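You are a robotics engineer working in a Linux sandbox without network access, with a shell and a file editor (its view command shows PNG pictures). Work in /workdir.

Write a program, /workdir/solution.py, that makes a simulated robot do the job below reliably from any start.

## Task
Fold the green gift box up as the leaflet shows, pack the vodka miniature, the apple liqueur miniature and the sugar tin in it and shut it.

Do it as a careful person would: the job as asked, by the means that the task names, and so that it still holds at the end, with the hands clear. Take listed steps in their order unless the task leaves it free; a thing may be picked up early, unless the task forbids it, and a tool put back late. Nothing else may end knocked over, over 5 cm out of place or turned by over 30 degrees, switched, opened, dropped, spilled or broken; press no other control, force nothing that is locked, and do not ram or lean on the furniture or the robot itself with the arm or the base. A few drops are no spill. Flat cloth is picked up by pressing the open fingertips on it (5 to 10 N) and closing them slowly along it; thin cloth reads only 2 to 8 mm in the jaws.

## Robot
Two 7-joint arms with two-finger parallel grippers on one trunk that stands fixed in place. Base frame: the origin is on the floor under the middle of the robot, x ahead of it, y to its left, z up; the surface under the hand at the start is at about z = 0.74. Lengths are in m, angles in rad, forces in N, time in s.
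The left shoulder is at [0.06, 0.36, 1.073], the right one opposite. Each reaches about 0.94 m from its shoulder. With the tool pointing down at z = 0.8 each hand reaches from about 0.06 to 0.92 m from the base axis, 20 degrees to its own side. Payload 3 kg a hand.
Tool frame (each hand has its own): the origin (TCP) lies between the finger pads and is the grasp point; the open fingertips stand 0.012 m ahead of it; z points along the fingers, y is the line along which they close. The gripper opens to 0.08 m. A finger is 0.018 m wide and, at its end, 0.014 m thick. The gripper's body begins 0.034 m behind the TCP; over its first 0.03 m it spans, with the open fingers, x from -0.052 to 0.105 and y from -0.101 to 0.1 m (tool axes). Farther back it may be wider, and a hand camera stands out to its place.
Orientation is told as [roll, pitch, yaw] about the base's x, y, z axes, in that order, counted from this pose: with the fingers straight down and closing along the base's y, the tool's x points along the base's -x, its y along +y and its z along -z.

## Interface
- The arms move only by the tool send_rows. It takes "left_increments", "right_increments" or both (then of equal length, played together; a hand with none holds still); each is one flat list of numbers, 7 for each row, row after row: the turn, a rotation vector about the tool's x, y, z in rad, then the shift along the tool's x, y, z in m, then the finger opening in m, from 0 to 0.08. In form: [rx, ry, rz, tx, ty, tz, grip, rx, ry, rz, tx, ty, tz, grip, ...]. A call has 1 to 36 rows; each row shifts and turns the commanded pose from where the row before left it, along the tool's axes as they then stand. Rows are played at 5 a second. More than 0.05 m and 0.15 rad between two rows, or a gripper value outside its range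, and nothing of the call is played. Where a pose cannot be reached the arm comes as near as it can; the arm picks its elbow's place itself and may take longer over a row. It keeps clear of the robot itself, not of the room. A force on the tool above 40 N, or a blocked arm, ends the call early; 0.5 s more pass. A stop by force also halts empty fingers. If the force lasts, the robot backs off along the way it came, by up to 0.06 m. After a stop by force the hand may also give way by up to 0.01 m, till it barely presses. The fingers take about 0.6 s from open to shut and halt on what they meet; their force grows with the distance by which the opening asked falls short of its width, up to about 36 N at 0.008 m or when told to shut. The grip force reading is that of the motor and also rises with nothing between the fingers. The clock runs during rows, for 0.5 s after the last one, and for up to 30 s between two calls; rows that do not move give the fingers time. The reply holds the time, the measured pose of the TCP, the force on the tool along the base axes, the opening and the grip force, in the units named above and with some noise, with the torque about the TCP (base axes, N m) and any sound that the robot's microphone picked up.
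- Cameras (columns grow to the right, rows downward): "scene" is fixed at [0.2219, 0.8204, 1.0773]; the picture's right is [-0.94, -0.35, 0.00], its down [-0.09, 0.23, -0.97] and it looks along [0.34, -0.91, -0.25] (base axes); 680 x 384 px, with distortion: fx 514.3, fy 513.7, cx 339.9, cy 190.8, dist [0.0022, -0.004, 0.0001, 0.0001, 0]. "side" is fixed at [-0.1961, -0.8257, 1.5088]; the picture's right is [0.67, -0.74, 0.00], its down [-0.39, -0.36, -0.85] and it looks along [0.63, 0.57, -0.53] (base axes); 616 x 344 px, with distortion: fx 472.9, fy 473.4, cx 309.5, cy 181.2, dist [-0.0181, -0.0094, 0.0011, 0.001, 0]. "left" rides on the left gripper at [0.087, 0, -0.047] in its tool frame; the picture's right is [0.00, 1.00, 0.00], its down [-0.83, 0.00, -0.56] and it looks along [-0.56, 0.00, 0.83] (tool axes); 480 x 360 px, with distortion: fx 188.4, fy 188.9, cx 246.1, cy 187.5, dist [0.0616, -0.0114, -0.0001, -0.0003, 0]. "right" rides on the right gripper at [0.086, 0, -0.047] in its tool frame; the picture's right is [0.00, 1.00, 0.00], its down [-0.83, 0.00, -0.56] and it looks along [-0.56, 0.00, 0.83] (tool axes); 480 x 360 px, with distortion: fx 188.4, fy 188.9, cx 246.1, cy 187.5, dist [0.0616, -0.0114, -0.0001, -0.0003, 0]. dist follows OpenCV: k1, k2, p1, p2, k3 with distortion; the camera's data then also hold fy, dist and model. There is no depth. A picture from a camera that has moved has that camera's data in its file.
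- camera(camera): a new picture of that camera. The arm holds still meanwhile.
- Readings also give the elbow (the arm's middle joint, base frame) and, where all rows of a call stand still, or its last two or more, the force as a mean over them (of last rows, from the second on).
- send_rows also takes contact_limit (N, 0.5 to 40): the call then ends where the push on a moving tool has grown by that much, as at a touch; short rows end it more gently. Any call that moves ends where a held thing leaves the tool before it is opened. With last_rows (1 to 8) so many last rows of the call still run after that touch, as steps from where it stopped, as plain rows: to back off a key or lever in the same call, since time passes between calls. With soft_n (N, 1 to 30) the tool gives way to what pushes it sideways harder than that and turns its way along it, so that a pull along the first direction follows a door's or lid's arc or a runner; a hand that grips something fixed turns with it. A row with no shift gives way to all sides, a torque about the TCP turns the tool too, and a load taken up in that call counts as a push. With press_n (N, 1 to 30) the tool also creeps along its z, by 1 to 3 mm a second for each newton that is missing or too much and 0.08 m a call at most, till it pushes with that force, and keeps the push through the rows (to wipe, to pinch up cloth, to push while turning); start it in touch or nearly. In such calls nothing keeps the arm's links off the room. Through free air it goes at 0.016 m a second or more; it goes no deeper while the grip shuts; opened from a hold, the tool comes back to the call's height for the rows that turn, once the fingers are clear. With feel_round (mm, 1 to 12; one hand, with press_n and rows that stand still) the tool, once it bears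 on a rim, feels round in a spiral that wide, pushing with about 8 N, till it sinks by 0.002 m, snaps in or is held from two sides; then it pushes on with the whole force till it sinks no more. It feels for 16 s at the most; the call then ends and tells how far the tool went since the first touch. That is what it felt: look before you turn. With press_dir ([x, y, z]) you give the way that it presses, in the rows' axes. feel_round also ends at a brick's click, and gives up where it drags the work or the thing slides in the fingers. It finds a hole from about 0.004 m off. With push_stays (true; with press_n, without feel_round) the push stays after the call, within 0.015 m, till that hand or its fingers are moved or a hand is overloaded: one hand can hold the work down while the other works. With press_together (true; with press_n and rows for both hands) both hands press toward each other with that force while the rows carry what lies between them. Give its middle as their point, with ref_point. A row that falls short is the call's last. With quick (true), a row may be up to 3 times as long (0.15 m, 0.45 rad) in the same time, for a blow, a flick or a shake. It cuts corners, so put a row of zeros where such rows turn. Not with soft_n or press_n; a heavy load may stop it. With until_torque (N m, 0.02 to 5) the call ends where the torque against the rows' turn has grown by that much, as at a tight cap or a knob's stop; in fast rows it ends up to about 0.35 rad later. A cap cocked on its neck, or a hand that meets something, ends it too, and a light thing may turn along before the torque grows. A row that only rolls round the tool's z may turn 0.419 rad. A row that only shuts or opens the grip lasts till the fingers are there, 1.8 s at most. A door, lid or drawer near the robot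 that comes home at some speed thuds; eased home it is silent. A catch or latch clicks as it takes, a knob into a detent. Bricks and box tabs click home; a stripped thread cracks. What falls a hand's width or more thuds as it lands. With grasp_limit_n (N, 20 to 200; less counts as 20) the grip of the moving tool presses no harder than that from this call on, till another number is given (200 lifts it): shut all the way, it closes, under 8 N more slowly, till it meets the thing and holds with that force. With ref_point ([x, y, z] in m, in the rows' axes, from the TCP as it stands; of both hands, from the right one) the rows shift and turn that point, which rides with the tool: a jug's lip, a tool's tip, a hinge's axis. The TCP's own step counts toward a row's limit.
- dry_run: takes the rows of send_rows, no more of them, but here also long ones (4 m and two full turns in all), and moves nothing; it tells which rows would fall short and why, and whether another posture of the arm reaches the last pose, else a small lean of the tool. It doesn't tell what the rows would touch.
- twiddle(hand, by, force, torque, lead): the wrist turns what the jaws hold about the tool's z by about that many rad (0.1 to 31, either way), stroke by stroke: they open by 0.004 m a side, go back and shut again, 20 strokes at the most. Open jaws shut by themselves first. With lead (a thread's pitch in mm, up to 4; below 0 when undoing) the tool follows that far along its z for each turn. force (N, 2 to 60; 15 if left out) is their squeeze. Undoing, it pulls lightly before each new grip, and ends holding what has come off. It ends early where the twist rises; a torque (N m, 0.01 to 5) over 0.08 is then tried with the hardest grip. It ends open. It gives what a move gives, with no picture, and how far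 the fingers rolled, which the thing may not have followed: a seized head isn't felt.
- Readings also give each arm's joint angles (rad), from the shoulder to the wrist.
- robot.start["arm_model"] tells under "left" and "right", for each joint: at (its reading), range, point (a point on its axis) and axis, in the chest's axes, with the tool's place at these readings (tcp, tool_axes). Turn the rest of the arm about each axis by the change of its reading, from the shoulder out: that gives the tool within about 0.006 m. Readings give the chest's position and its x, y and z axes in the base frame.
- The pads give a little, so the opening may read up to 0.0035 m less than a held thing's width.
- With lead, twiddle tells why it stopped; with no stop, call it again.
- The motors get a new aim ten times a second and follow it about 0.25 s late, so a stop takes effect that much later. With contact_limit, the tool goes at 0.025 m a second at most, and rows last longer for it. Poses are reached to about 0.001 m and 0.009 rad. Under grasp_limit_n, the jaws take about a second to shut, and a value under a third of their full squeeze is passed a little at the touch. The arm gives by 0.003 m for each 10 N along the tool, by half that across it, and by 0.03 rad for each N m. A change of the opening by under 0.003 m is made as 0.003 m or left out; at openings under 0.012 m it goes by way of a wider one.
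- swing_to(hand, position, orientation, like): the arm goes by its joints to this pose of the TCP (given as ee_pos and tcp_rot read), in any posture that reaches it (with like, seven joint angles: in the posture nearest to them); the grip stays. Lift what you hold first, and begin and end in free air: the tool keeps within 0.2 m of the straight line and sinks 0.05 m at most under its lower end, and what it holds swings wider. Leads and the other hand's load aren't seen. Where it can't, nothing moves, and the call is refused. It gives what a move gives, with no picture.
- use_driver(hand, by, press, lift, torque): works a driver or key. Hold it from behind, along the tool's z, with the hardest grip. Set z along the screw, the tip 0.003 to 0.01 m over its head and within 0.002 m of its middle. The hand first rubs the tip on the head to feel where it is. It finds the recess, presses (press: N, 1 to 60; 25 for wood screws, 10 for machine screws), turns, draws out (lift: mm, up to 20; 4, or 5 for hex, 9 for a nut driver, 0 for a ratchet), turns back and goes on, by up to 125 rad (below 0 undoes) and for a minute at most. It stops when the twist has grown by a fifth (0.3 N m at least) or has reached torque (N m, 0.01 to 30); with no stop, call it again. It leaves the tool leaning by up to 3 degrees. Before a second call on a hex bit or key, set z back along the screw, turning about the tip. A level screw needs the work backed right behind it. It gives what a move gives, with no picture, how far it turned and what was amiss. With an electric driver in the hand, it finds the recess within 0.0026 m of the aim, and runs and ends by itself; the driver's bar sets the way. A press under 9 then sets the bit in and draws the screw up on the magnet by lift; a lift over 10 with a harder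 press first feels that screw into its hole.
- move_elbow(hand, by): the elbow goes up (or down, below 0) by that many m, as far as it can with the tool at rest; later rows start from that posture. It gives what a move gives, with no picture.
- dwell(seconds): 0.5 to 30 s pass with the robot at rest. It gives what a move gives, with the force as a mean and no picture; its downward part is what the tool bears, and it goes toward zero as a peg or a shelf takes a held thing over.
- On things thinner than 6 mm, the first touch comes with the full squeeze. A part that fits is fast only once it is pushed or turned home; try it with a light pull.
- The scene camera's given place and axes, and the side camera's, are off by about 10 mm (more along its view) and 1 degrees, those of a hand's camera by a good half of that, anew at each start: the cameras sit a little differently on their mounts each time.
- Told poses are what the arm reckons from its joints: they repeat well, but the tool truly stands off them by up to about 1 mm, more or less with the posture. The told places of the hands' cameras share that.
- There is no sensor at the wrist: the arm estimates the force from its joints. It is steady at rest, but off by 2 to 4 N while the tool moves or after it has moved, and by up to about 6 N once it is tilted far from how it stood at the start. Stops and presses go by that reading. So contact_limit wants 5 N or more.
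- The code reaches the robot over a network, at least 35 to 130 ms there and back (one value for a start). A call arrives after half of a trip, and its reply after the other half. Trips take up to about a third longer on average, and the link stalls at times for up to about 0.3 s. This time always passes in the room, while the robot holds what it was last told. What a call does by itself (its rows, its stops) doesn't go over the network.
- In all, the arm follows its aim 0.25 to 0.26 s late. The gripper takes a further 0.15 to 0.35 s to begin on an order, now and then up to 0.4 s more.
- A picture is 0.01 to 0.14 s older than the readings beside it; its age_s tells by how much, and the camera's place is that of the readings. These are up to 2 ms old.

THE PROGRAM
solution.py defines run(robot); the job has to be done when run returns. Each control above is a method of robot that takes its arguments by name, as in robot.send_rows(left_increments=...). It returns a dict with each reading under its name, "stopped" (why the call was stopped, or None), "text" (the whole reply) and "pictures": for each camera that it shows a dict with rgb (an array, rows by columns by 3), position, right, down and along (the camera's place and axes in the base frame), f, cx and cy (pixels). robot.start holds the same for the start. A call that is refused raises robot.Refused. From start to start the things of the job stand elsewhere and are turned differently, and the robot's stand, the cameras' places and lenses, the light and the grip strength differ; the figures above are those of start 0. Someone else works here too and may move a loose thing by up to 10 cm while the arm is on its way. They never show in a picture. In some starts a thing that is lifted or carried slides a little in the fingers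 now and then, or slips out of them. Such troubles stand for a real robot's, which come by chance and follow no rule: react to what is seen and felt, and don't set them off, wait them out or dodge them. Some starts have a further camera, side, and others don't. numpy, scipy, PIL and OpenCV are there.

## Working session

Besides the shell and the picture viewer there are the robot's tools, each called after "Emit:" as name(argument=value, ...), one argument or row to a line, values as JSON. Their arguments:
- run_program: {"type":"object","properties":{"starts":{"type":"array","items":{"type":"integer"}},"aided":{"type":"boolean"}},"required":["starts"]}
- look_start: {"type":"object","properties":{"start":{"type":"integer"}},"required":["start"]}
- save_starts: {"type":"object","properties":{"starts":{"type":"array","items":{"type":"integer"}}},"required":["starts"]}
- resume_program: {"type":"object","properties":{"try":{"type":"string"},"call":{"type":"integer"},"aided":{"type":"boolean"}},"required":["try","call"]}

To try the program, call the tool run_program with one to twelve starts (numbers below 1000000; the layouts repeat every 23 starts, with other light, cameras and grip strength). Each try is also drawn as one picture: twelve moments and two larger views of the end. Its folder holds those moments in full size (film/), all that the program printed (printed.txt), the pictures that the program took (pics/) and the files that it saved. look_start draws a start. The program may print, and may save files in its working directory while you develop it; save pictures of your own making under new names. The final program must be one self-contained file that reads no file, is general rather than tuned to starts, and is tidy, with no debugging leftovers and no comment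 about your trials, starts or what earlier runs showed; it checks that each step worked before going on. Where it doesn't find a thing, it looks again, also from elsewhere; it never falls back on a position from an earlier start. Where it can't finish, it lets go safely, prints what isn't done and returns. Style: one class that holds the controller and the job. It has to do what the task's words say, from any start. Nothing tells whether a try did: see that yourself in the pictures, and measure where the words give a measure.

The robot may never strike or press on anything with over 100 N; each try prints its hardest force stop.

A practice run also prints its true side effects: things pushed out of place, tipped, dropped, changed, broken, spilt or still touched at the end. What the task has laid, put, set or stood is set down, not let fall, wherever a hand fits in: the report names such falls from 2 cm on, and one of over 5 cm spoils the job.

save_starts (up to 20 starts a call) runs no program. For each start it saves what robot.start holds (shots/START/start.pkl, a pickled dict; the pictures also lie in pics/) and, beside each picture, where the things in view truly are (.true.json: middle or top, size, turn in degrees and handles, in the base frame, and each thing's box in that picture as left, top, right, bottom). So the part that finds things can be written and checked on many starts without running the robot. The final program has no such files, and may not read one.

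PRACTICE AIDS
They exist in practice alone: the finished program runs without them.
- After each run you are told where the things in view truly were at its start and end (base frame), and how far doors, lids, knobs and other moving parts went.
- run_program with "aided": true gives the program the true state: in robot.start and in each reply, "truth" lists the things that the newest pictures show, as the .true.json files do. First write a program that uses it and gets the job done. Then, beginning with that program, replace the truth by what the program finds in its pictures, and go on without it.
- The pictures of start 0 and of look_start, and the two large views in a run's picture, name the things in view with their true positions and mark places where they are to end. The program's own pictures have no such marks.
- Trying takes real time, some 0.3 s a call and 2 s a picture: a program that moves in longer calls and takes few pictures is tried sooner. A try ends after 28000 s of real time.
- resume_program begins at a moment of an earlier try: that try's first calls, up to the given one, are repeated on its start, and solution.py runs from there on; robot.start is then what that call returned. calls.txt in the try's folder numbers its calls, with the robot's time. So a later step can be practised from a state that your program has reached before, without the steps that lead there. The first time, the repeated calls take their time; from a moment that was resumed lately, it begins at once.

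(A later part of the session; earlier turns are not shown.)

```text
truly, parts that move: green gift box left back ear turns from 90 (shut) to 0 (open) degrees: 0 at the start, 0 to 143.9 on the way, 89.6 at the end; green gift box left lid wing turns from 90 (shut) to 0 (open) degrees: 0 at the start, 0 to 151.8 on the way, 89.8 at the end; green gift box left outer wall turns from 90 (shut) to 0 (open) degrees: 0 at the start, -6.6 to 90.4 on the way, 89.6 at the end; green gift box back wall turns from 90 (shut) to 0 (open) degrees: -0 at the start, -0.3 to 91.2 on the way, 91.1 at the end; green gift box left wall top turns from 90 (shut) to 0 (open) degrees: 0 at the start, -1.5 to 99.2 on the way, 88.5 at the end; green gift box lid turns from 90 (shut) to 0 (open) degrees: -0 at the start, -4.7 to 91.1 on the way, 91.1 at the end; green gift box left inner wall turns from 90 (shut) to 0 (open) degrees: 0 at the start, -1 to 117.2 on the way, 90.9 at the end; green gift box tuck flap turns from 90 (shut) to 0 (open) degrees: -0 at the start, -0.8 to 111.4 on the way, 88.5 at the end
Could not pack the sugar tin: stopped in row 4 (left hand): the held thing left the tool; the commanded pose is now the measured one
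The box is folded, packed and shut.

start 231: the program ran to its end; ended at 883 s after 428 calls; force stops 0; side effects: none; picture: runs/087_start231/film.png
truly, at the start (base frame, m): green gift box middle [0.481, 0.028, 0.741], turned -110.0 degrees; vodka miniature middle [0.439, -0.273, 0.75], turned -91.0 degrees; green gift box inside top [0.484, 0.026, 0.743], turned -110.0 degrees; apple liqueur miniature middle [0.665, -0.228, 0.75], turned 94.0 degrees; sugar tin middle [0.6, 0.35, 0.749], turned 74.0 degrees; green gift box left wall top middle [0.537, 0.188, 0.741], turned to 0.0 degrees (shut 90.0, open 0.0); green gift box left inner wall middle [0.549, 0.22, 0.741], turned to 0.0 degrees (shut 90.0, open 0.0); green gift box left back ear middle [0.61, 0.117, 0.741], turned to 0.0 degrees (shut 90.0, open 0.0); green gift box left outer wall middle [0.526, 0.155, 0.741], turned to 0.0 degrees (shut 90.0, open 0.0); green gift box left lid wing middle [0.694, 0.074, 0.741], turned to 0.0 degrees (shut 90.0, open 0.0); green gift box left front ear middle [0.437, 0.178, 0.741], turned to -0.0 degrees (shut 90.0, open 0.0); green gift box back wall middle [0.568, -0.004, 0.741], turned to -0.0 degrees (shut 90.0, open 0.0); green gift box lid middle [0.655, -0.034, 0.741], turned to -0.0 degrees (shut 90.0, open 0.0); green gift box front wall middle [0.393, 0.059, 0.741], turned to 0.0 degrees (shut 90.0, open 0.0); green gift box right lid wing middle [0.617, -0.143, 0.741], turned to 0.0 degrees (shut 90.0, open 0.0); green gift box right back ear middle [0.524, -0.123, 0.741], turned to 0.0 degrees (shut 90.0, open 0.0)
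truly, at the end (base frame, m): green gift box middle [0.476, 0.032, 0.741], turned -87.0 degrees; vodka miniature middle [0.472, 0.081, 0.753], turned -85.0 degrees; green gift box inside top [0.48, 0.032, 0.743], turned -87.0 degrees; apple liqueur miniature middle [0.48, -0.016, 0.753], turned 93.0 degrees; sugar tin middle [0.476, 0.031, 0.752], turned 78.0 degrees; green gift box left wall top middle [0.47, 0.132, 0.805], turned to 89.3 degrees (shut 90.0, open 0.0); green gift box left outer wall middle [0.47, 0.136, 0.773], turned to 89.6 degrees (shut 90.0, open 0.0); green gift box left lid wing middle [0.471, 0.124, 0.779], turned to 89.6 degrees (shut 90.0, open 0.0); green gift box left front ear middle [0.436, 0.13, 0.772], turned to 89.5 degrees (shut 90.0, open 0.0); green gift box left inner wall middle [0.47, 0.128, 0.774], turned to 90.0 degrees (shut 90.0, open 0.0); green gift box left back ear middle [0.503, 0.134, 0.771], turned to 89.6 degrees (shut 90.0, open 0.0); green gift box right wall top middle [0.482, -0.068, 0.805], turned to 88.9 degrees (shut 90.0, open 0.0); green gift box lid middle [0.476, 0.032, 0.802], turned to 91.1 degrees (shut 90.0, open 0.0); green gift box tuck flap middle [0.417, 0.029, 0.772], turned to 88.4 degrees (shut 90.0, open 0.0); green gift box front wall middle [0.414, 0.029, 0.773], turned to 89.3 degrees (shut 90.0, open 0.0); green gift box back wall middle [0.537, 0.036, 0.773], turned to 91.1 degrees (shut 90.0, open 0.0)
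truly, parts that move: green gift box left wall top turns from 90 (shut) to 0 (open) degrees: 0 at the start, -1.8 to 98.6 on the way, 89.3 at the end; green gift box left inner wall turns from 90 (shut) to 0 (open) degrees: 0 at the start, -1.2 to 112.1 on the way, 90 at the end; green gift box left back ear turns from 90 (shut) to 0 (open) degrees: 0 at the start, 0 to 146.4 on the way, 89.6 at the end; green gift box left outer wall turns from 90 (shut) to 0 (open) degrees: 0 at the start, -8 to 90.4 on the way, 89.6 at the end; green gift box left lid wing turns from 90 (shut) to 0 (open) degrees: 0 at the start, 0 to 151.9 on the way, 89.6 at the end; green gift box left front ear turns from 90 (shut) to 0 (open) degrees: -0 at the start, -28.5 to 145.4 on the way, 89.5 at the end; green gift box back wall turns from 90 (shut) to 0 (open) degrees: -0 at the start, -0.4 to 91.2 on the way, 91.1 at the end; green gift box lid turns from 90 (shut) to 0 (open) degrees: -0 at the start, -5.1 to 91.2 on the way, 91.1 at the end
The box is folded, packed and shut.

start 232: the program ran to its end; ended at 923 s after 446 calls; force stops 0; side effects: none; picture: runs/087_start232/film.png
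truly, at the start (base frame, m): green gift box middle [0.47, 0.023, 0.741], turned -105.0 degrees; vodka miniature middle [0.373, -0.278, 0.75], turned 15.0 degrees; green gift box inside top [0.474, 0.022, 0.743], turned -105.0 degrees; apple liqueur miniature middle [0.631, -0.281, 0.75], turned -87.0 degrees; sugar tin middle [0.729, 0.198, 0.749], turned 7.0 degrees; green gift box left outer wall middle [0.505, 0.154, 0.741], turned to 0.0 degrees (shut 90.0, open 0.0); green gift box left wall top middle [0.514, 0.187, 0.741], turned to 0.0 degrees (shut 90.0, open 0.0); green gift box left inner wall middle [0.524, 0.22, 0.741], turned to 0.0 degrees (shut 90.0, open 0.0); green gift box left front ear middle [0.415, 0.17, 0.741], turned to -0.0 degrees (shut 90.0, open 0.0); green gift box left back ear middle [0.592, 0.122, 0.741], turned to 0.0 degrees (shut 90.0, open 0.0); green gift box right back ear middle [0.525, -0.124, 0.741], turned to 0.0 degrees (shut 90.0, open 0.0); green gift box right inner wall middle [0.416, -0.174, 0.741], turned to 0.0 degrees (shut 90.0, open 0.0); green gift box right lid wing middle [0.618, -0.137, 0.741], turned to 0.0 degrees (shut 90.0, open 0.0); green gift box front wall middle [0.38, 0.048, 0.741], turned to 0.0 degrees (shut 90.0, open 0.0); green gift box back wall middle [0.56, -0.001, 0.741], turned to -0.0 degrees (shut 90.0, open 0.0); green gift box right wall top middle [0.425, -0.14, 0.741], turned to 0.0 degrees (shut 90.0, open 0.0)
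truly, at the end (base frame, m): green gift box middle [0.475, -0.013, 0.741], turned -87.0 degrees; vodka miniature middle [0.472, 0.039, 0.753], turned -85.0 degrees; green gift box inside top [0.479, -0.013, 0.743], turned -87.0 degrees; apple liqueur miniature middle [0.48, -0.059, 0.753], turned -87.0 degrees; sugar tin middle [0.476, -0.013, 0.752], turned 12.0 degrees; green gift box left wall top middle [0.469, 0.087, 0.804], turned to 90.6 degrees (shut 90.0, open 0.0); green gift box left outer wall middle [0.469, 0.09, 0.773], turned to 89.6 degrees (shut 90.0, open 0.0); green gift box left lid wing middle [0.47, 0.079, 0.779], turned to 89.7 degrees (shut 90.0, open 0.0); green gift box left front ear middle [0.435, 0.084, 0.772], turned to 89.5 degrees (shut 90.0, open 0.0); green gift box left inner wall middle [0.469, 0.083, 0.773], turned to 88.7 degrees (shut 90.0, open 0.0); green gift box left back ear middle [0.502, 0.089, 0.771], turned to 89.6 degrees (shut 90.0, open 0.0); green gift box lid middle [0.475, -0.013, 0.802], turned to 91.2 degrees (shut 90.0, open 0.0); green gift box right wall top middle [0.481, -0.113, 0.805], turned to 88.6 degrees (shut 90.0, open 0.0); green gift box tuck flap middle [0.416, -0.017, 0.772], turned to 88.4 degrees (shut 90.0, open 0.0); green gift box front wall middle [0.413, -0.017, 0.773], turned to 89.3 degrees (shut 90.0, open 0.0); green gift box back wall middle [0.536, -0.01, 0.773], turned to 91.0 degrees (shut 90.0, open 0.0)
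truly, parts that move: green gift box left outer wall turns from 90 (shut) to 0 (open) degrees: 0 at the start, -7.1 to 90.4 on the way, 89.6 at the end; green gift box left wall top turns from 90 (shut) to 0 (open) degrees: 0 at the start, -1.5 to 99.1 on the way, 90.6 at the end; green gift box left inner wall turns from 90 (shut) to 0 (open) degrees: 0 at the start, -1 to 114.1 on the way, 88.7 at the end; green gift box left front ear turns from 90 (shut) to 0 (open) degrees: -0 at the start, -30.1 to 144.2 on the way, 89.5 at the end; green gift box left back ear turns from 90 (shut) to 0 (open) degrees: 0 at the start, 0 to 145.8 on the way, 89.6 at the end; green gift box right back ear turns from 90 (shut) to 0 (open) degrees: 0 at the start, 0 to 146 on the way, 89.5 at the end; green gift box right inner wall turns from 90 (shut) to 0 (open) degrees: 0 at the start, -1.1 to 116.5 on the way, 90.7 at the end; green gift box right lid wing turns from 90 (shut) to 0 (open) degrees: 0 at the start, 0 to 153 on the way, 90.4 at the end
Could not raise the back and close the right side: a pose was out of reach
The box is folded, packed and shut.

start 234: the program ran to its end; ended at 873 s after 420 calls; force stops 0; side effects: none; picture: runs/087_start234/film.png
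truly, at the start (base frame, m): green gift box middle [0.407, 0.105, 0.741], turned -87.0 degrees; vodka miniature middle [0.429, -0.182, 0.75], turned -177.0 degrees; green gift box inside top [0.411, 0.105, 0.743], turned -87.0 degrees; apple liqueur miniature middle [0.607, -0.109, 0.75], turned -50.0 degrees; sugar tin middle [0.519, 0.509, 0.749], turned 130.0 degrees; green gift box left inner wall middle [0.397, 0.309, 0.741], turned to 0.0 degrees (shut 90.0, open 0.0); green gift box right outer wall middle [0.414, -0.03, 0.741], turned to 0.0 degrees (shut 90.0, open 0.0); green gift box right wall top middle [0.416, -0.065, 0.741], turned to 0.0 degrees (shut 90.0, open 0.0); green gift box left wall top middle [0.399, 0.274, 0.741], turned to 0.0 degrees (shut 90.0, open 0.0); green gift box right inner wall middle [0.418, -0.099, 0.741], turned to 0.0 degrees (shut 90.0, open 0.0); green gift box left outer wall middle [0.4, 0.24, 0.741], turned to 0.0 degrees (shut 90.0, open 0.0); green gift box right front ear middle [0.322, -0.027, 0.741], turned to -0.0 degrees (shut 90.0, open 0.0); green gift box left back ear middle [0.492, 0.237, 0.741], turned to 0.0 degrees (shut 90.0, open 0.0); green gift box right back ear middle [0.505, -0.018, 0.741], turned to 0.0 degrees (shut 90.0, open 0.0); green gift box left front ear middle [0.309, 0.227, 0.741], turned to -0.0 degrees (shut 90.0, open 0.0); green gift box front wall middle [0.315, 0.1, 0.741], turned to 0.0 degrees (shut 90.0, open 0.0)
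truly, at the end (base frame, m): green gift box middle [0.458, 0.139, 0.741], turned -90.0 degrees; vodka miniature middle [0.459, 0.189, 0.753], turned 89.0 degrees; green gift box inside top [0.462, 0.139, 0.743], turned -90.0 degrees; apple liqueur miniature middle [0.457, 0.091, 0.753], turned -91.0 degrees; sugar tin middle [0.457, 0.138, 0.752], turned 130.0 degrees; green gift box left wall top middle [0.459, 0.239, 0.805], turned to 88.2 degrees (shut 90.0, open 0.0); green gift box left outer wall middle [0.459, 0.242, 0.773], turned to 89.6 degrees (shut 90.0, open 0.0); green gift box left lid wing middle [0.459, 0.231, 0.779], turned to 89.1 degrees (shut 90.0, open 0.0); green gift box left inner wall middle [0.459, 0.235, 0.774], turned to 91.1 degrees (shut 90.0, open 0.0); green gift box left front ear middle [0.424, 0.239, 0.772], turned to 89.5 degrees (shut 90.0, open 0.0); green gift box left back ear middle [0.492, 0.239, 0.771], turned to 89.6 degrees (shut 90.0, open 0.0); green gift box lid middle [0.458, 0.139, 0.802], turned to 91.0 degrees (shut 90.0, open 0.0); green gift box right wall top middle [0.457, 0.039, 0.805], turned to 88.6 degrees (shut 90.0, open 0.0); green gift box tuck flap middle [0.399, 0.139, 0.772], turned to 88.5 degrees (shut 90.0, open 0.0); green gift box front wall middle [0.396, 0.139, 0.773], turned to 89.2 degrees (shut 90.0, open 0.0); green gift box back wall middle [0.519, 0.138, 0.773], turned to 91.2 degrees (shut 90.0, open 0.0)
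truly, parts that move: green gift box left inner wall turns from 90 (shut) to 0 (open) degrees: 0 at the start, -1 to 119.6 on the way, 91.1 at the end; green gift box right outer wall turns from 90 (shut) to 0 (open) degrees: 0 at the start, -6.9 to 90.4 on the way, 89.6 at the end; green gift box right wall top turns from 90 (shut) to 0 (open) degrees: 0 at the start, -1.5 to 99.2 on the way, 88.6 at the end; green gift box left wall top turns from 90 (shut) to 0 (open) degrees: 0 at the start, -1.6 to 99.1 on the way, 88.2 at the end; green gift box right inner wall turns from 90 (shut) to 0 (open) degrees: 0 at the start, -0.9 to 118.6 on the way, 90.7 at the end; green gift box left outer wall turns from 90 (shut) to 0 (open) degrees: 0 at the start, -7.4 to 90.4 on the way, 89.6 at the end; green gift box right front ear turns from 90 (shut) to 0 (open) degrees: -0 at the start, -27.9 to 145.7 on the way, 89.5 at the end; green gift box left back ear turns from 90 (shut) to 0 (open) degrees: 0 at the start, 0 to 145.1 on the way, 89.6 at the end
The box is folded, packed and shut.

start 235: the program ran to its end; ended at 993 s after 474 calls; force stops 0; side effects: none; picture: runs/087_start235/film.png
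truly, at the start (base frame, m): green gift box middle [0.471, 0.147, 0.741], turned -79.0 degrees; vodka miniature middle [0.66, -0.153, 0.75], turned 3.0 degrees; green gift box inside top [0.475, 0.148, 0.743], turned -79.0 degrees; apple liqueur miniature middle [0.69, -0.038, 0.75], turned -108.0 degrees; sugar tin middle [0.605, 0.422, 0.749], turned 95.0 degrees; green gift box right inner wall middle [0.51, -0.053, 0.741], turned to 0.0 degrees (shut 90.0, open 0.0); green gift box right wall top middle [0.503, -0.02, 0.741], turned to 0.0 degrees (shut 90.0, open 0.0); green gift box left wall top middle [0.44, 0.314, 0.741], turned to 0.0 degrees (shut 90.0, open 0.0); green gift box left outer wall middle [0.446, 0.28, 0.741], turned to 0.0 degrees (shut 90.0, open 0.0); green gift box left back ear middle [0.538, 0.29, 0.741], turned to 0.0 degrees (shut 90.0, open 0.0); green gift box left inner wall middle [0.433, 0.348, 0.741], turned to 0.0 degrees (shut 90.0, open 0.0); green gift box right outer wall middle [0.497, 0.015, 0.741], turned to 0.0 degrees (shut 90.0, open 0.0); green gift box right front ear middle [0.405, 0.005, 0.741], turned to -0.0 degrees (shut 90.0, open 0.0); green gift box left front ear middle [0.357, 0.255, 0.741], turned to -0.0 degrees (shut 90.0, open 0.0); green gift box right back ear middle [0.585, 0.039, 0.741], turned to 0.0 degrees (shut 90.0, open 0.0); green gift box left lid wing middle [0.632, 0.295, 0.741], turned to 0.0 degrees (shut 90.0, open 0.0)
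truly, at the end (base frame, m): green gift box middle [0.497, 0.168, 0.741], turned -88.0 degrees; green gift box inside top [0.501, 0.168, 0.743], turned -88.0 degrees; apple liqueur miniature middle [0.499, 0.121, 0.753], turned -88.0 degrees; sugar tin middle [0.496, 0.167, 0.752], turned 98.0 degrees; green gift box left wall top middle [0.493, 0.268, 0.805], turned to 88.7 degrees (shut 90.0, open 0.0); green gift box left outer wall middle [0.493, 0.271, 0.773], turned to 89.6 degrees (shut 90.0, open 0.0); green gift box left lid wing middle [0.494, 0.26, 0.779], turned to 89.1 degrees (shut 90.0, open 0.0); green gift box left inner wall middle [0.493, 0.264, 0.774], turned to 90.7 degrees (shut 90.0, open 0.0); green gift box left front ear middle [0.459, 0.267, 0.772], turned to 89.5 degrees (shut 90.0, open 0.0); green gift box left back ear middle [0.526, 0.269, 0.771], turned to 89.6 degrees (shut 90.0, open 0.0); green gift box lid middle [0.497, 0.168, 0.802], turned to 91.0 degrees (shut 90.0, open 0.0); green gift box right wall top middle [0.501, 0.068, 0.805], turned to 89.0 degrees (shut 90.0, open 0.0); green gift box tuck flap middle [0.438, 0.166, 0.772], turned to 88.6 degrees (shut 90.0, open 0.0); green gift box front wall middle [0.435, 0.166, 0.773], turned to 89.2 degrees (shut 90.0, open 0.0); green gift box back wall middle [0.558, 0.17, 0.773], turned to 91.2 degrees (shut 90.0, open 0.0); green gift box right outer wall middle [0.501, 0.064, 0.773], turned to 89.6 degrees (shut 90.0, open 0.0)
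truly, parts that move: green gift box right inner wall turns from 90 (shut) to 0 (open) degrees: 0 at the start, -1 to 117.4 on the way, 90.4 at the end; green gift box right wall top turns from 90 (shut) to 0 (open) degrees: 0 at the start, -1.6 to 99.2 on the way, 89 at the end; green gift box left wall top turns from 90 (shut) to 0 (open) degrees: 0 at the start, -1.7 to 98.8 on the way, 88.7 at the end; green gift box left outer wall turns from 90 (shut) to 0 (open) degrees: 0 at the start, -7.3 to 90.4 on the way, 89.6 at the end; green gift box left back ear turns from 90 (shut) to 0 (open) degrees: 0 at the start, 0 to 146.9 on the way, 89.6 at the end; green gift box left inner wall turns from 90 (shut) to 0 (open) degrees: 0 at the start, -1.1 to 115.5 on the way, 90.7 at the end; green gift box right outer wall turns from 90 (shut) to 0 (open) degrees: 0 at the start, -7.2 to 90.4 on the way, 89.6 at the end; green gift box right front ear turns from 90 (shut) to 0 (open) degrees: -0 at the start, -27.8 to 146.3 on the way, 89.5 at the end
Could not pack the vodka miniature: stopped in row 14 (right hand): the held thing left the tool; the commanded pose is now the measured one
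Could not pack the vodka miniature: stopped in row 10 (right hand): the held thing left the tool; the commanded pose is now the measured one
Could not pack the vodka miniature: the vodka miniature is no longer where it was
The box is folded, packed and shut.

start 236: the program ran to its end; ended at 873 s after 422 calls; force stops 0; side effects: none; picture: runs/087_start236/film.png
truly, at the start (base frame, m): green gift box middle [0.564, -0.011, 0.741], turned -76.0 degrees; vodka miniature middle [0.47, -0.333, 0.75], turned -119.0 degrees; green gift box inside top [0.568, -0.01, 0.743], turned -76.0 degrees; apple liqueur miniature middle [0.737, -0.268, 0.75], turned -115.0 degrees; sugar tin middle [0.526, 0.3, 0.749], turned 44.0 degrees; green gift box left back ear middle [0.624, 0.134, 0.741], turned to 0.0 degrees (shut 90.0, open 0.0); green gift box left wall top middle [0.524, 0.154, 0.741], turned to 0.0 degrees (shut 90.0, open 0.0); green gift box left outer wall middle [0.533, 0.12, 0.741], turned to 0.0 degrees (shut 90.0, open 0.0); green gift box left inner wall middle [0.516, 0.187, 0.741], turned to 0.0 degrees (shut 90.0, open 0.0); green gift box left lid wing middle [0.717, 0.144, 0.741], turned to 0.0 degrees (shut 90.0, open 0.0); green gift box right inner wall middle [0.612, -0.21, 0.741], turned to 0.0 degrees (shut 90.0, open 0.0); green gift box right front ear middle [0.505, -0.157, 0.741], turned to -0.0 degrees (shut 90.0, open 0.0); green gift box back wall middle [0.655, 0.01, 0.741], turned to -0.0 degrees (shut 90.0, open 0.0); green gift box right wall top middle [0.604, -0.177, 0.741], turned to 0.0 degrees (shut 90.0, open 0.0); green gift box lid middle [0.744, 0.032, 0.741], turned to -0.0 degrees (shut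 90.0, open 0.0); green gift box left front ear middle [0.445, 0.091, 0.741], turned to -0.0 degrees (shut 90.0, open 0.0)
truly, at the end (base frame, m): green gift box middle [0.522, -0.006, 0.741], turned -85.0 degrees; vodka miniature middle [0.518, 0.043, 0.753], turned -84.0 degrees; green gift box inside top [0.526, -0.006, 0.743], turned -85.0 degrees; apple liqueur miniature middle [0.526, -0.054, 0.753], turned -84.0 degrees; sugar tin middle [0.521, -0.008, 0.752], turned 48.0 degrees; green gift box left wall top middle [0.514, 0.094, 0.805], turned to 88.4 degrees (shut 90.0, open 0.0); green gift box left outer wall middle [0.514, 0.097, 0.773], turned to 89.6 degrees (shut 90.0, open 0.0); green gift box left lid wing middle [0.515, 0.086, 0.779], turned to 89.1 degrees (shut 90.0, open 0.0); green gift box left inner wall middle [0.514, 0.09, 0.774], turned to 91.0 degrees (shut 90.0, open 0.0); green gift box left front ear middle [0.48, 0.091, 0.772], turned to 89.5 degrees (shut 90.0, open 0.0); green gift box left back ear middle [0.547, 0.096, 0.771], turned to 89.6 degrees (shut 90.0, open 0.0); green gift box lid middle [0.522, -0.006, 0.802], turned to 91.1 degrees (shut 90.0, open 0.0); green gift box right wall top middle [0.53, -0.106, 0.805], turned to 89.6 degrees (shut 90.0, open 0.0); green gift box tuck flap middle [0.463, -0.011, 0.772], turned to 88.5 degrees (shut 90.0, open 0.0); green gift box front wall middle [0.46, -0.011, 0.773], turned to 89.3 degrees (shut 90.0, open 0.0); green gift box back wall middle [0.583, -0.001, 0.773], turned to 91.1 degrees (shut 90.0, open 0.0)
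truly, parts that move: green gift box left back ear turns from 90 (shut) to 0 (open) degrees: 0 at the start, 0 to 147 on the way, 89.6 at the end; green gift box left wall top turns from 90 (shut) to 0 (open) degrees: 0 at the start, -1.7 to 98.8 on the way, 88.4 at the end; green gift box left outer wall turns from 90 (shut) to 0 (open) degrees: 0 at the start, -8.2 to 90.4 on the way, 89.6 at the end; green gift box left inner wall turns from 90 (shut) to 0 (open) degrees: 0 at the start, -1.1 to 119.5 on the way, 91 at the end; green gift box left lid wing turns from 90 (shut) to 0 (open) degrees: 0 at the start, 0 to 149.5 on the way, 89.1 at the end; green gift box right inner wall turns from 90 (shut) to 0 (open) degrees: 0 at the start, -1.2 to 112 on the way, 89.8 at the end; green gift box right front ear turns from 90 (shut) to 0 (open) degrees: -0 at the start, -31 to 146.3 on the way, 89.5 at the end; green gift box back wall turns from 90 (shut) to 0 (open) degrees: -0 at the start, -0 to 91.2 on the way, 91.1 at the end
The box is folded, packed and shut.

start 237: the program ran to its end; ended at 904 s after 428 calls; force stops 0; side effects: none; picture: runs/087_start237/film.png
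truly, at the start (base frame, m): green gift box middle [0.503, 0.148, 0.741], turned -110.0 degrees; vodka miniature middle [0.533, -0.243, 0.75], turned 98.0 degrees; green gift box inside top [0.507, 0.146, 0.743], turned -110.0 degrees; apple liqueur miniature middle [0.635, -0.138, 0.75], turned -30.0 degrees; sugar tin middle [0.699, 0.362, 0.749], turned -25.0 degrees; green gift box left wall top middle [0.56, 0.307, 0.741], turned to 0.0 degrees (shut 90.0, open 0.0); green gift box left back ear middle [0.632, 0.237, 0.741], turned to 0.0 degrees (shut 90.0, open 0.0); green gift box left inner wall middle [0.572, 0.34, 0.741], turned to 0.0 degrees (shut 90.0, open 0.0); green gift box left outer wall middle [0.549, 0.275, 0.741], turned to 0.0 degrees (shut 90.0, open 0.0); green gift box right lid wing middle [0.639, -0.024, 0.741], turned to 0.0 degrees (shut 90.0, open 0.0); green gift box right back ear middle [0.546, -0.003, 0.741], turned to 0.0 degrees (shut 90.0, open 0.0); green gift box right inner wall middle [0.434, -0.045, 0.741], turned to 0.0 degrees (shut 90.0, open 0.0); green gift box left lid wing middle [0.717, 0.194, 0.741], turned to 0.0 degrees (shut 90.0, open 0.0); green gift box left front ear middle [0.46, 0.298, 0.741], turned to -0.0 degrees (shut 90.0, open 0.0); green gift box right wall top middle [0.446, -0.012, 0.741], turned to 0.0 degrees (shut 90.0, open 0.0); green gift box back wall middle [0.591, 0.116, 0.741], turned to -0.0 degrees (shut 90.0, open 0.0)
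truly, at the end (base frame, m): green gift box middle [0.477, 0.089, 0.741], turned -88.0 degrees; vodka miniature middle [0.476, 0.14, 0.753], turned 93.0 degrees; green gift box inside top [0.481, 0.089, 0.743], turned -88.0 degrees; apple liqueur miniature middle [0.479, 0.041, 0.753], turned -89.0 degrees; sugar tin middle [0.475, 0.089, 0.752], turned -24.0 degrees; green gift box left wall top middle [0.474, 0.189, 0.805], turned to 88.3 degrees (shut 90.0, open 0.0); green gift box left outer wall middle [0.474, 0.193, 0.773], turned to 89.6 degrees (shut 90.0, open 0.0); green gift box left lid wing middle [0.475, 0.181, 0.779], turned to 89.5 degrees (shut 90.0, open 0.0); green gift box left front ear middle [0.44, 0.188, 0.772], turned to 89.5 degrees (shut 90.0, open 0.0); green gift box left inner wall middle [0.474, 0.185, 0.774], turned to 91.1 degrees (shut 90.0, open 0.0); green gift box left back ear middle [0.507, 0.19, 0.771], turned to 89.6 degrees (shut 90.0, open 0.0); green gift box right wall top middle [0.48, -0.011, 0.805], turned to 88.3 degrees (shut 90.0, open 0.0); green gift box lid middle [0.477, 0.089, 0.802], turned to 91.1 degrees (shut 90.0, open 0.0); green gift box tuck flap middle [0.418, 0.087, 0.772], turned to 88.5 degrees (shut 90.0, open 0.0); green gift box front wall middle [0.415, 0.087, 0.773], turned to 89.2 degrees (shut 90.0, open 0.0); green gift box back wall middle [0.538, 0.091, 0.773], turned to 91.1 degrees (shut 90.0, open 0.0)
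truly, parts that move: green gift box left wall top turns from 90 (shut) to 0 (open) degrees: 0 at the start, -1.7 to 99.1 on the way, 88.3 at the end; green gift box left back ear turns from 90 (shut) to 0 (open) degrees: 0 at the start, 0 to 146 on the way, 89.6 at the end; green gift box left inner wall turns from 90 (shut) to 0 (open) degrees: 0 at the start, -1.2 to 119.5 on the way, 91.1 at the end; green gift box left outer wall turns from 90 (shut) to 0 (open) degrees: 0 at the start, -7 to 90.4 on the way, 89.6 at the end; green gift box right lid wing turns from 90 (shut) to 0 (open) degrees: 0 at the start, 0 to 152.5 on the way, 90.1 at the end; green gift box right back ear turns from 90 (shut) to 0 (open) degrees: 0 at the start, 0 to 146.1 on the way, 89.5 at the end; green gift box right inner wall turns from 90 (shut) to 0 (open) degrees: 0 at the start, -1.1 to 118 on the way, 91.1 at the end; green gift box left lid wing turns from 90 (shut) to 0 (open) degrees: 0 at the start, 0 to 151.4 on the way, 89.5 at the end
The box is folded, packed and shut.

start 238: the program ran to its end; ended at 997 s after 473 calls; force stops 0; side effects: none; picture: runs/087_start238/film.png
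truly, at the start (base frame, m): green gift box middle [0.449, 0.073, 0.741], turned -112.0 degrees; vodka miniature middle [0.423, -0.274, 0.75], turned -49.0 degrees; green gift box inside top [0.452, 0.072, 0.743], turned -112.0 degrees; apple liqueur miniature middle [0.623, -0.238, 0.75], turned -120.0 degrees; sugar tin middle [0.699, 0.236, 0.749], turned 122.0 degrees; green gift box left outer wall middle [0.499, 0.199, 0.741], turned to 0.0 degrees (shut 90.0, open 0.0); green gift box left back ear middle [0.581, 0.158, 0.741], turned to 0.0 degrees (shut 90.0, open 0.0); green gift box left wall top middle [0.512, 0.231, 0.741], turned to 0.0 degrees (shut 90.0, open 0.0); green gift box left inner wall middle [0.524, 0.263, 0.741], turned to 0.0 degrees (shut 90.0, open 0.0); green gift box left front ear middle [0.411, 0.225, 0.741], turned to -0.0 degrees (shut 90.0, open 0.0); green gift box back wall middle [0.535, 0.039, 0.741], turned to -0.0 degrees (shut 90.0, open 0.0); green gift box left lid wing middle [0.664, 0.112, 0.741], turned to 0.0 degrees (shut 90.0, open 0.0); green gift box right lid wing middle [0.578, -0.103, 0.741], turned to 0.0 degrees (shut 90.0, open 0.0); green gift box front wall middle [0.363, 0.107, 0.741], turned to 0.0 degrees (shut 90.0, open 0.0); green gift box lid middle [0.62, 0.005, 0.741], turned to -0.0 degrees (shut 90.0, open 0.0); green gift box right back ear middle [0.487, -0.079, 0.741], turned to 0.0 degrees (shut 90.0, open 0.0)
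truly, at the end (base frame, m): green gift box middle [0.442, 0.041, 0.741], turned -89.0 degrees; vodka miniature middle [0.44, 0.091, 0.753], turned -87.0 degrees; green gift box inside top [0.446, 0.041, 0.743], turned -89.0 degrees; apple liqueur miniature middle [0.442, -0.007, 0.753], turned -90.0 degrees; sugar tin middle [0.44, 0.038, 0.752], turned 123.0 degrees; green gift box left wall top middle [0.44, 0.141, 0.804], turned to 90.5 degrees (shut 90.0, open 0.0); green gift box left outer wall middle [0.44, 0.144, 0.773], turned to 89.6 degrees (shut 90.0, open 0.0); green gift box left lid wing middle [0.441, 0.133, 0.779], turned to 89.8 degrees (shut 90.0, open 0.0); green gift box left front ear middle [0.406, 0.14, 0.772], turned to 89.5 degrees (shut 90.0, open 0.0); green gift box left inner wall middle [0.44, 0.137, 0.773], turned to 88.8 degrees (shut 90.0, open 0.0); green gift box left back ear middle [0.474, 0.141, 0.771], turned to 89.6 degrees (shut 90.0, open 0.0); green gift box lid middle [0.442, 0.041, 0.802], turned to 91.2 degrees (shut 90.0, open 0.0); green gift box right wall top middle [0.443, -0.06, 0.805], turned to 88.3 degrees (shut 90.0, open 0.0); green gift box tuck flap middle [0.383, 0.04, 0.772], turned to 88.4 degrees (shut 90.0, open 0.0); green gift box front wall middle [0.38, 0.04, 0.773], turned to 89.3 degrees (shut 90.0, open 0.0); green gift box back wall middle [0.503, 0.042, 0.773], turned to 91.1 degrees (shut 90.0, open 0.0)
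truly, parts that move: green gift box left outer wall turns from 90 (shut) to 0 (open) degrees: 0 at the start, -7.9 to 90.4 on the way, 89.6 at the end; green gift box left back ear turns from 90 (shut) to 0 (open) degrees: 0 at the start, 0 to 146.9 on the way, 89.6 at the end; green gift box left wall top turns from 90 (shut) to 0 (open) degrees: 0 at the start, -1.7 to 99.3 on the way, 90.5 at the end; green gift box left inner wall turns from 90 (shut) to 0 (open) degrees: 0 at the start, -1.1 to 119.5 on the way, 88.8 at the end; green gift box left front ear turns from 90 (shut) to 0 (open) degrees: -0 at the start, -32.2 to 147.3 on the way, 89.5 at the end; green gift box back wall turns from 90 (shut) to 0 (open) degrees: -0 at the start, -0.2 to 91.2 on the way, 91.1 at the end; green gift box left lid wing turns from 90 (shut) to 0 (open) degrees: 0 at the start, 0 to 151.9 on the way, 89.8 at the end; green gift box right lid wing turns from 90 (shut) to 0 (open) degrees: 0 at the start, 0 to 153.2 on the way, 90.5 at the end
Could not close the left side: the left wall did not come up
Could not pack the apple liqueur miniature: stopped in row 16 (right hand): the held thing left the tool; the commanded pose is now the measured one
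The box is folded, packed and shut.

start 239: the program ran to its end; ended at 897 s after 422 calls; force stops 0; side effects: none; picture: runs/087_start239/film.png
truly, at the start (base frame, m): green gift box middle [0.415, 0.116, 0.741], turned -86.0 degrees; vodka miniature middle [0.359, -0.191, 0.75], turned 85.0 degrees; green gift box inside top [0.419, 0.116, 0.743], turned -86.0 degrees; apple liqueur miniature middle [0.572, -0.144, 0.75], turned 51.0 degrees; sugar tin middle [0.734, 0.337, 0.749], turned 168.0 degrees; green gift box right inner wall middle [0.43, -0.088, 0.741], turned to 0.0 degrees (shut 90.0, open 0.0); green gift box right wall top middle [0.428, -0.054, 0.741], turned to 0.0 degrees (shut 90.0, open 0.0); green gift box left back ear middle [0.498, 0.249, 0.741], turned to 0.0 degrees (shut 90.0, open 0.0); green gift box left lid wing middle [0.592, 0.244, 0.741], turned to 0.0 degrees (shut 90.0, open 0.0); green gift box right outer wall middle [0.425, -0.019, 0.741], turned to 0.0 degrees (shut 90.0, open 0.0); green gift box right back ear middle [0.516, -0.005, 0.741], turned to 0.0 degrees (shut 90.0, open 0.0); green gift box left inner wall middle [0.401, 0.319, 0.741], turned to 0.0 degrees (shut 90.0, open 0.0); green gift box left wall top middle [0.403, 0.285, 0.741], turned to 0.0 degrees (shut 90.0, open 0.0); green gift box left outer wall middle [0.406, 0.25, 0.741], turned to 0.0 degrees (shut 90.0, open 0.0); green gift box right front ear middle [0.333, -0.018, 0.741], turned to -0.0 degrees (shut 90.0, open 0.0); green gift box right lid wing middle [0.609, 0.014, 0.741], turned to 0.0 degrees (shut 90.0, open 0.0)
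truly, at the end (base frame, m): green gift box middle [0.459, 0.107, 0.741], turned -89.0 degrees; vodka miniature middle [0.459, 0.157, 0.753], turned 91.0 degrees; green gift box inside top [0.463, 0.107, 0.743], turned -89.0 degrees; apple liqueur miniature middle [0.458, 0.06, 0.753], turned 91.0 degrees; sugar tin middle [0.459, 0.106, 0.752], turned 169.0 degrees; green gift box left wall top middle [0.458, 0.207, 0.805], turned to 89.0 degrees (shut 90.0, open 0.0); green gift box left outer wall middle [0.458, 0.21, 0.773], turned to 89.6 degrees (shut 90.0, open 0.0); green gift box left lid wing middle [0.458, 0.199, 0.779], turned to 90.6 degrees (shut 90.0, open 0.0); green gift box left inner wall middle [0.458, 0.203, 0.774], turned to 90.3 degrees (shut 90.0, open 0.0); green gift box left front ear middle [0.423, 0.207, 0.772], turned to 89.5 degrees (shut 90.0, open 0.0); green gift box left back ear middle [0.491, 0.208, 0.771], turned to 89.6 degrees (shut 90.0, open 0.0); green gift box lid middle [0.46, 0.107, 0.802], turned to 91.1 degrees (shut 90.0, open 0.0); green gift box right wall top middle [0.461, 0.007, 0.805], turned to 88.5 degrees (shut 90.0, open 0.0); green gift box tuck flap middle [0.4, 0.106, 0.772], turned to 88.5 degrees (shut 90.0, open 0.0); green gift box front wall middle [0.397, 0.106, 0.773], turned to 89.2 degrees (shut 90.0, open 0.0); green gift box back wall middle [0.52, 0.108, 0.773], turned to 91.1 degrees (shut 90.0, open 0.0)
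truly, parts that move: green gift box right inner wall turns from 90 (shut) to 0 (open) degrees: 0 at the start, -1.2 to 116.6 on the way, 90.9 at the end; green gift box right wall top turns from 90 (shut) to 0 (open) degrees: 0 at the start, -1.8 to 99.3 on the way, 88.5 at the end; green gift box left back ear turns from 90 (shut) to 0 (open) degrees: 0 at the start, 0 to 146.5 on the way, 89.6 at the end; green gift box left lid wing turns from 90 (shut) to 0 (open) degrees: 0 at the start, 0 to 153.2 on the way, 90.6 at the end; green gift box right outer wall turns from 90 (shut) to 0 (open) degrees: 0 at the start, -7.4 to 90.4 on the way, 89.6 at the end; green gift box right back ear turns from 90 (shut) to 0 (open) degrees: 0 at the start, 0 to 147 on the way, 89.5 at the end; green gift box left inner wall turns from 90 (shut) to 0 (open) degrees: 0 at the start, -1.1 to 118 on the way, 90.3 at the end; green gift box left wall top turns from 90 (shut) to 0 (open) degrees: 0 at the start, -1.7 to 99.2 on the way, 89 at the end
The box is folded, packed and shut.
```

```bash
cd /workdir && cmp solution.py dev/solution_085.py && echo same; ls runs/087_start235; cat runs/087_start235/printed.txt; grep -n -i camera runs/087_start235/calls.txt | tail -40; cat dev/pc.py
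```

```text
same
calls.txt
film
film.png
pics
printed.txt
solution.py
Could not pack the vodka miniature: stopped in row 14 (right hand): the held thing left the tool; the commanded pose is now the measured one
Could not pack the vodka miniature: stopped in row 10 (right hand): the held thing left the tool; the commanded pose is now the measured one
Could not pack the vodka miniature: the vodka miniature is no longer where it was
The box is folded, packed and shut.
318:318 660.3 s camera
320:320 663.4 s camera
325:325 674.5 s camera
326:326 674.6 s camera
327:327 674.8 s camera
333:333 686.8 s camera
337:337 696.6 s camera
338:338 696.7 s camera
339:339 697.0 s camera
340:340 697.1 s camera
344:344 705.2 s camera
346:346 708.1 s camera
351:351 717.8 s camera
352:352 717.9 s camera
353:353 718.1 s camera
359:359 729.2 s camera
366:366 745.6 s camera
367:367 745.8 s camera
371:371 754.0 s camera
372:372 754.1 s camera
384:384 785.7 s camera
385:385 785.8 s camera
396:396 806.8 s camera
397:397 806.9 s camera
401:401 815.5 s camera
402:402 815.6 s camera
412:412 844.4 s camera
413:413 844.5 s camera
424:424 865.2 s camera
425:425 865.3 s camera
429:429 873.8 s camera
430:430 874.0 s camera
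441:441 907.8 s camera
442:442 907.9 s camera
446:446 917.3 s camera
447:447 917.5 s camera
460:460 955.8 s camera
461:461 955.9 s camera
473:473 992.5 s camera
474:474 992.6 s camera
"""python3 dev/pc.py RUN call call ... : the pictures of these calls"""
import cv2,glob,sys,numpy as np
d=glob.glob('/workdir/runs/'+sys.argv[1])[0]
ns=[int(l.split()[0]) for l in open(d+'/calls.txt') if 'camera' in l]
fs=[f for f in sorted(glob.glob(d+'/pics/*.png'),key=lambda f:int(f.split('/')[-1].split('_')[0])) if '/000_' not in f]
m=dict(zip(ns[::-1],fs[::-1])); ims=[]
for n in map(int,sys.argv[2:]):
    im=cv2.resize(cv2.imread(m[n]),(320,240)); cv2.putText(im,f'{n} '+m[n].split('_')[-1],(3,14),0,0.5,(0,0,255),1); ims.append(im)
while len(ims)%4 and len(ims)>4: ims.append(ims[0]*0)
cv2.imwrite('/workdir/v/m.png',np.vstack([np.hstack(ims[i:i+4]) for i in range(0,len(ims),4)]))
```

```bash
cd /workdir && python3 dev/pc.py 087_start235 320 333 346 359 366 367 371 372 384 385 412 413 && sed -n 340,372p runs/087_start235/calls.txt
```

```text
340 697.1 s camera
341 700.6 s swing_to
342 702.3 s swing_to
343 705.1 s send_rows
344 705.2 s camera
345 708.0 s send_rows
346 708.1 s camera
347 710.6 s send_rows
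348 712.4 s send_rows
349 714.2 s send_rows
350 717.7 s send_rows
351 717.8 s camera
352 717.9 s camera
353 718.1 s camera
354 721.6 s send_rows
355 723.6 s send_rows
356 724.8 s send_rows
357 727.4 s send_rows
358 729.1 s send_rows
359 729.2 s camera
360 732.9 s send_rows
361 736.2 s swing_to
362 738.7 s send_rows
363 741.5 s send_rows
364 743.1 s swing_to
365 745.5 s send_rows
366 745.6 s camera
367 745.8 s camera
368 749.0 s send_rows
369 750.5 s swing_to
370 753.9 s send_rows
371 754.0 s camera
372 754.1 s camera
```

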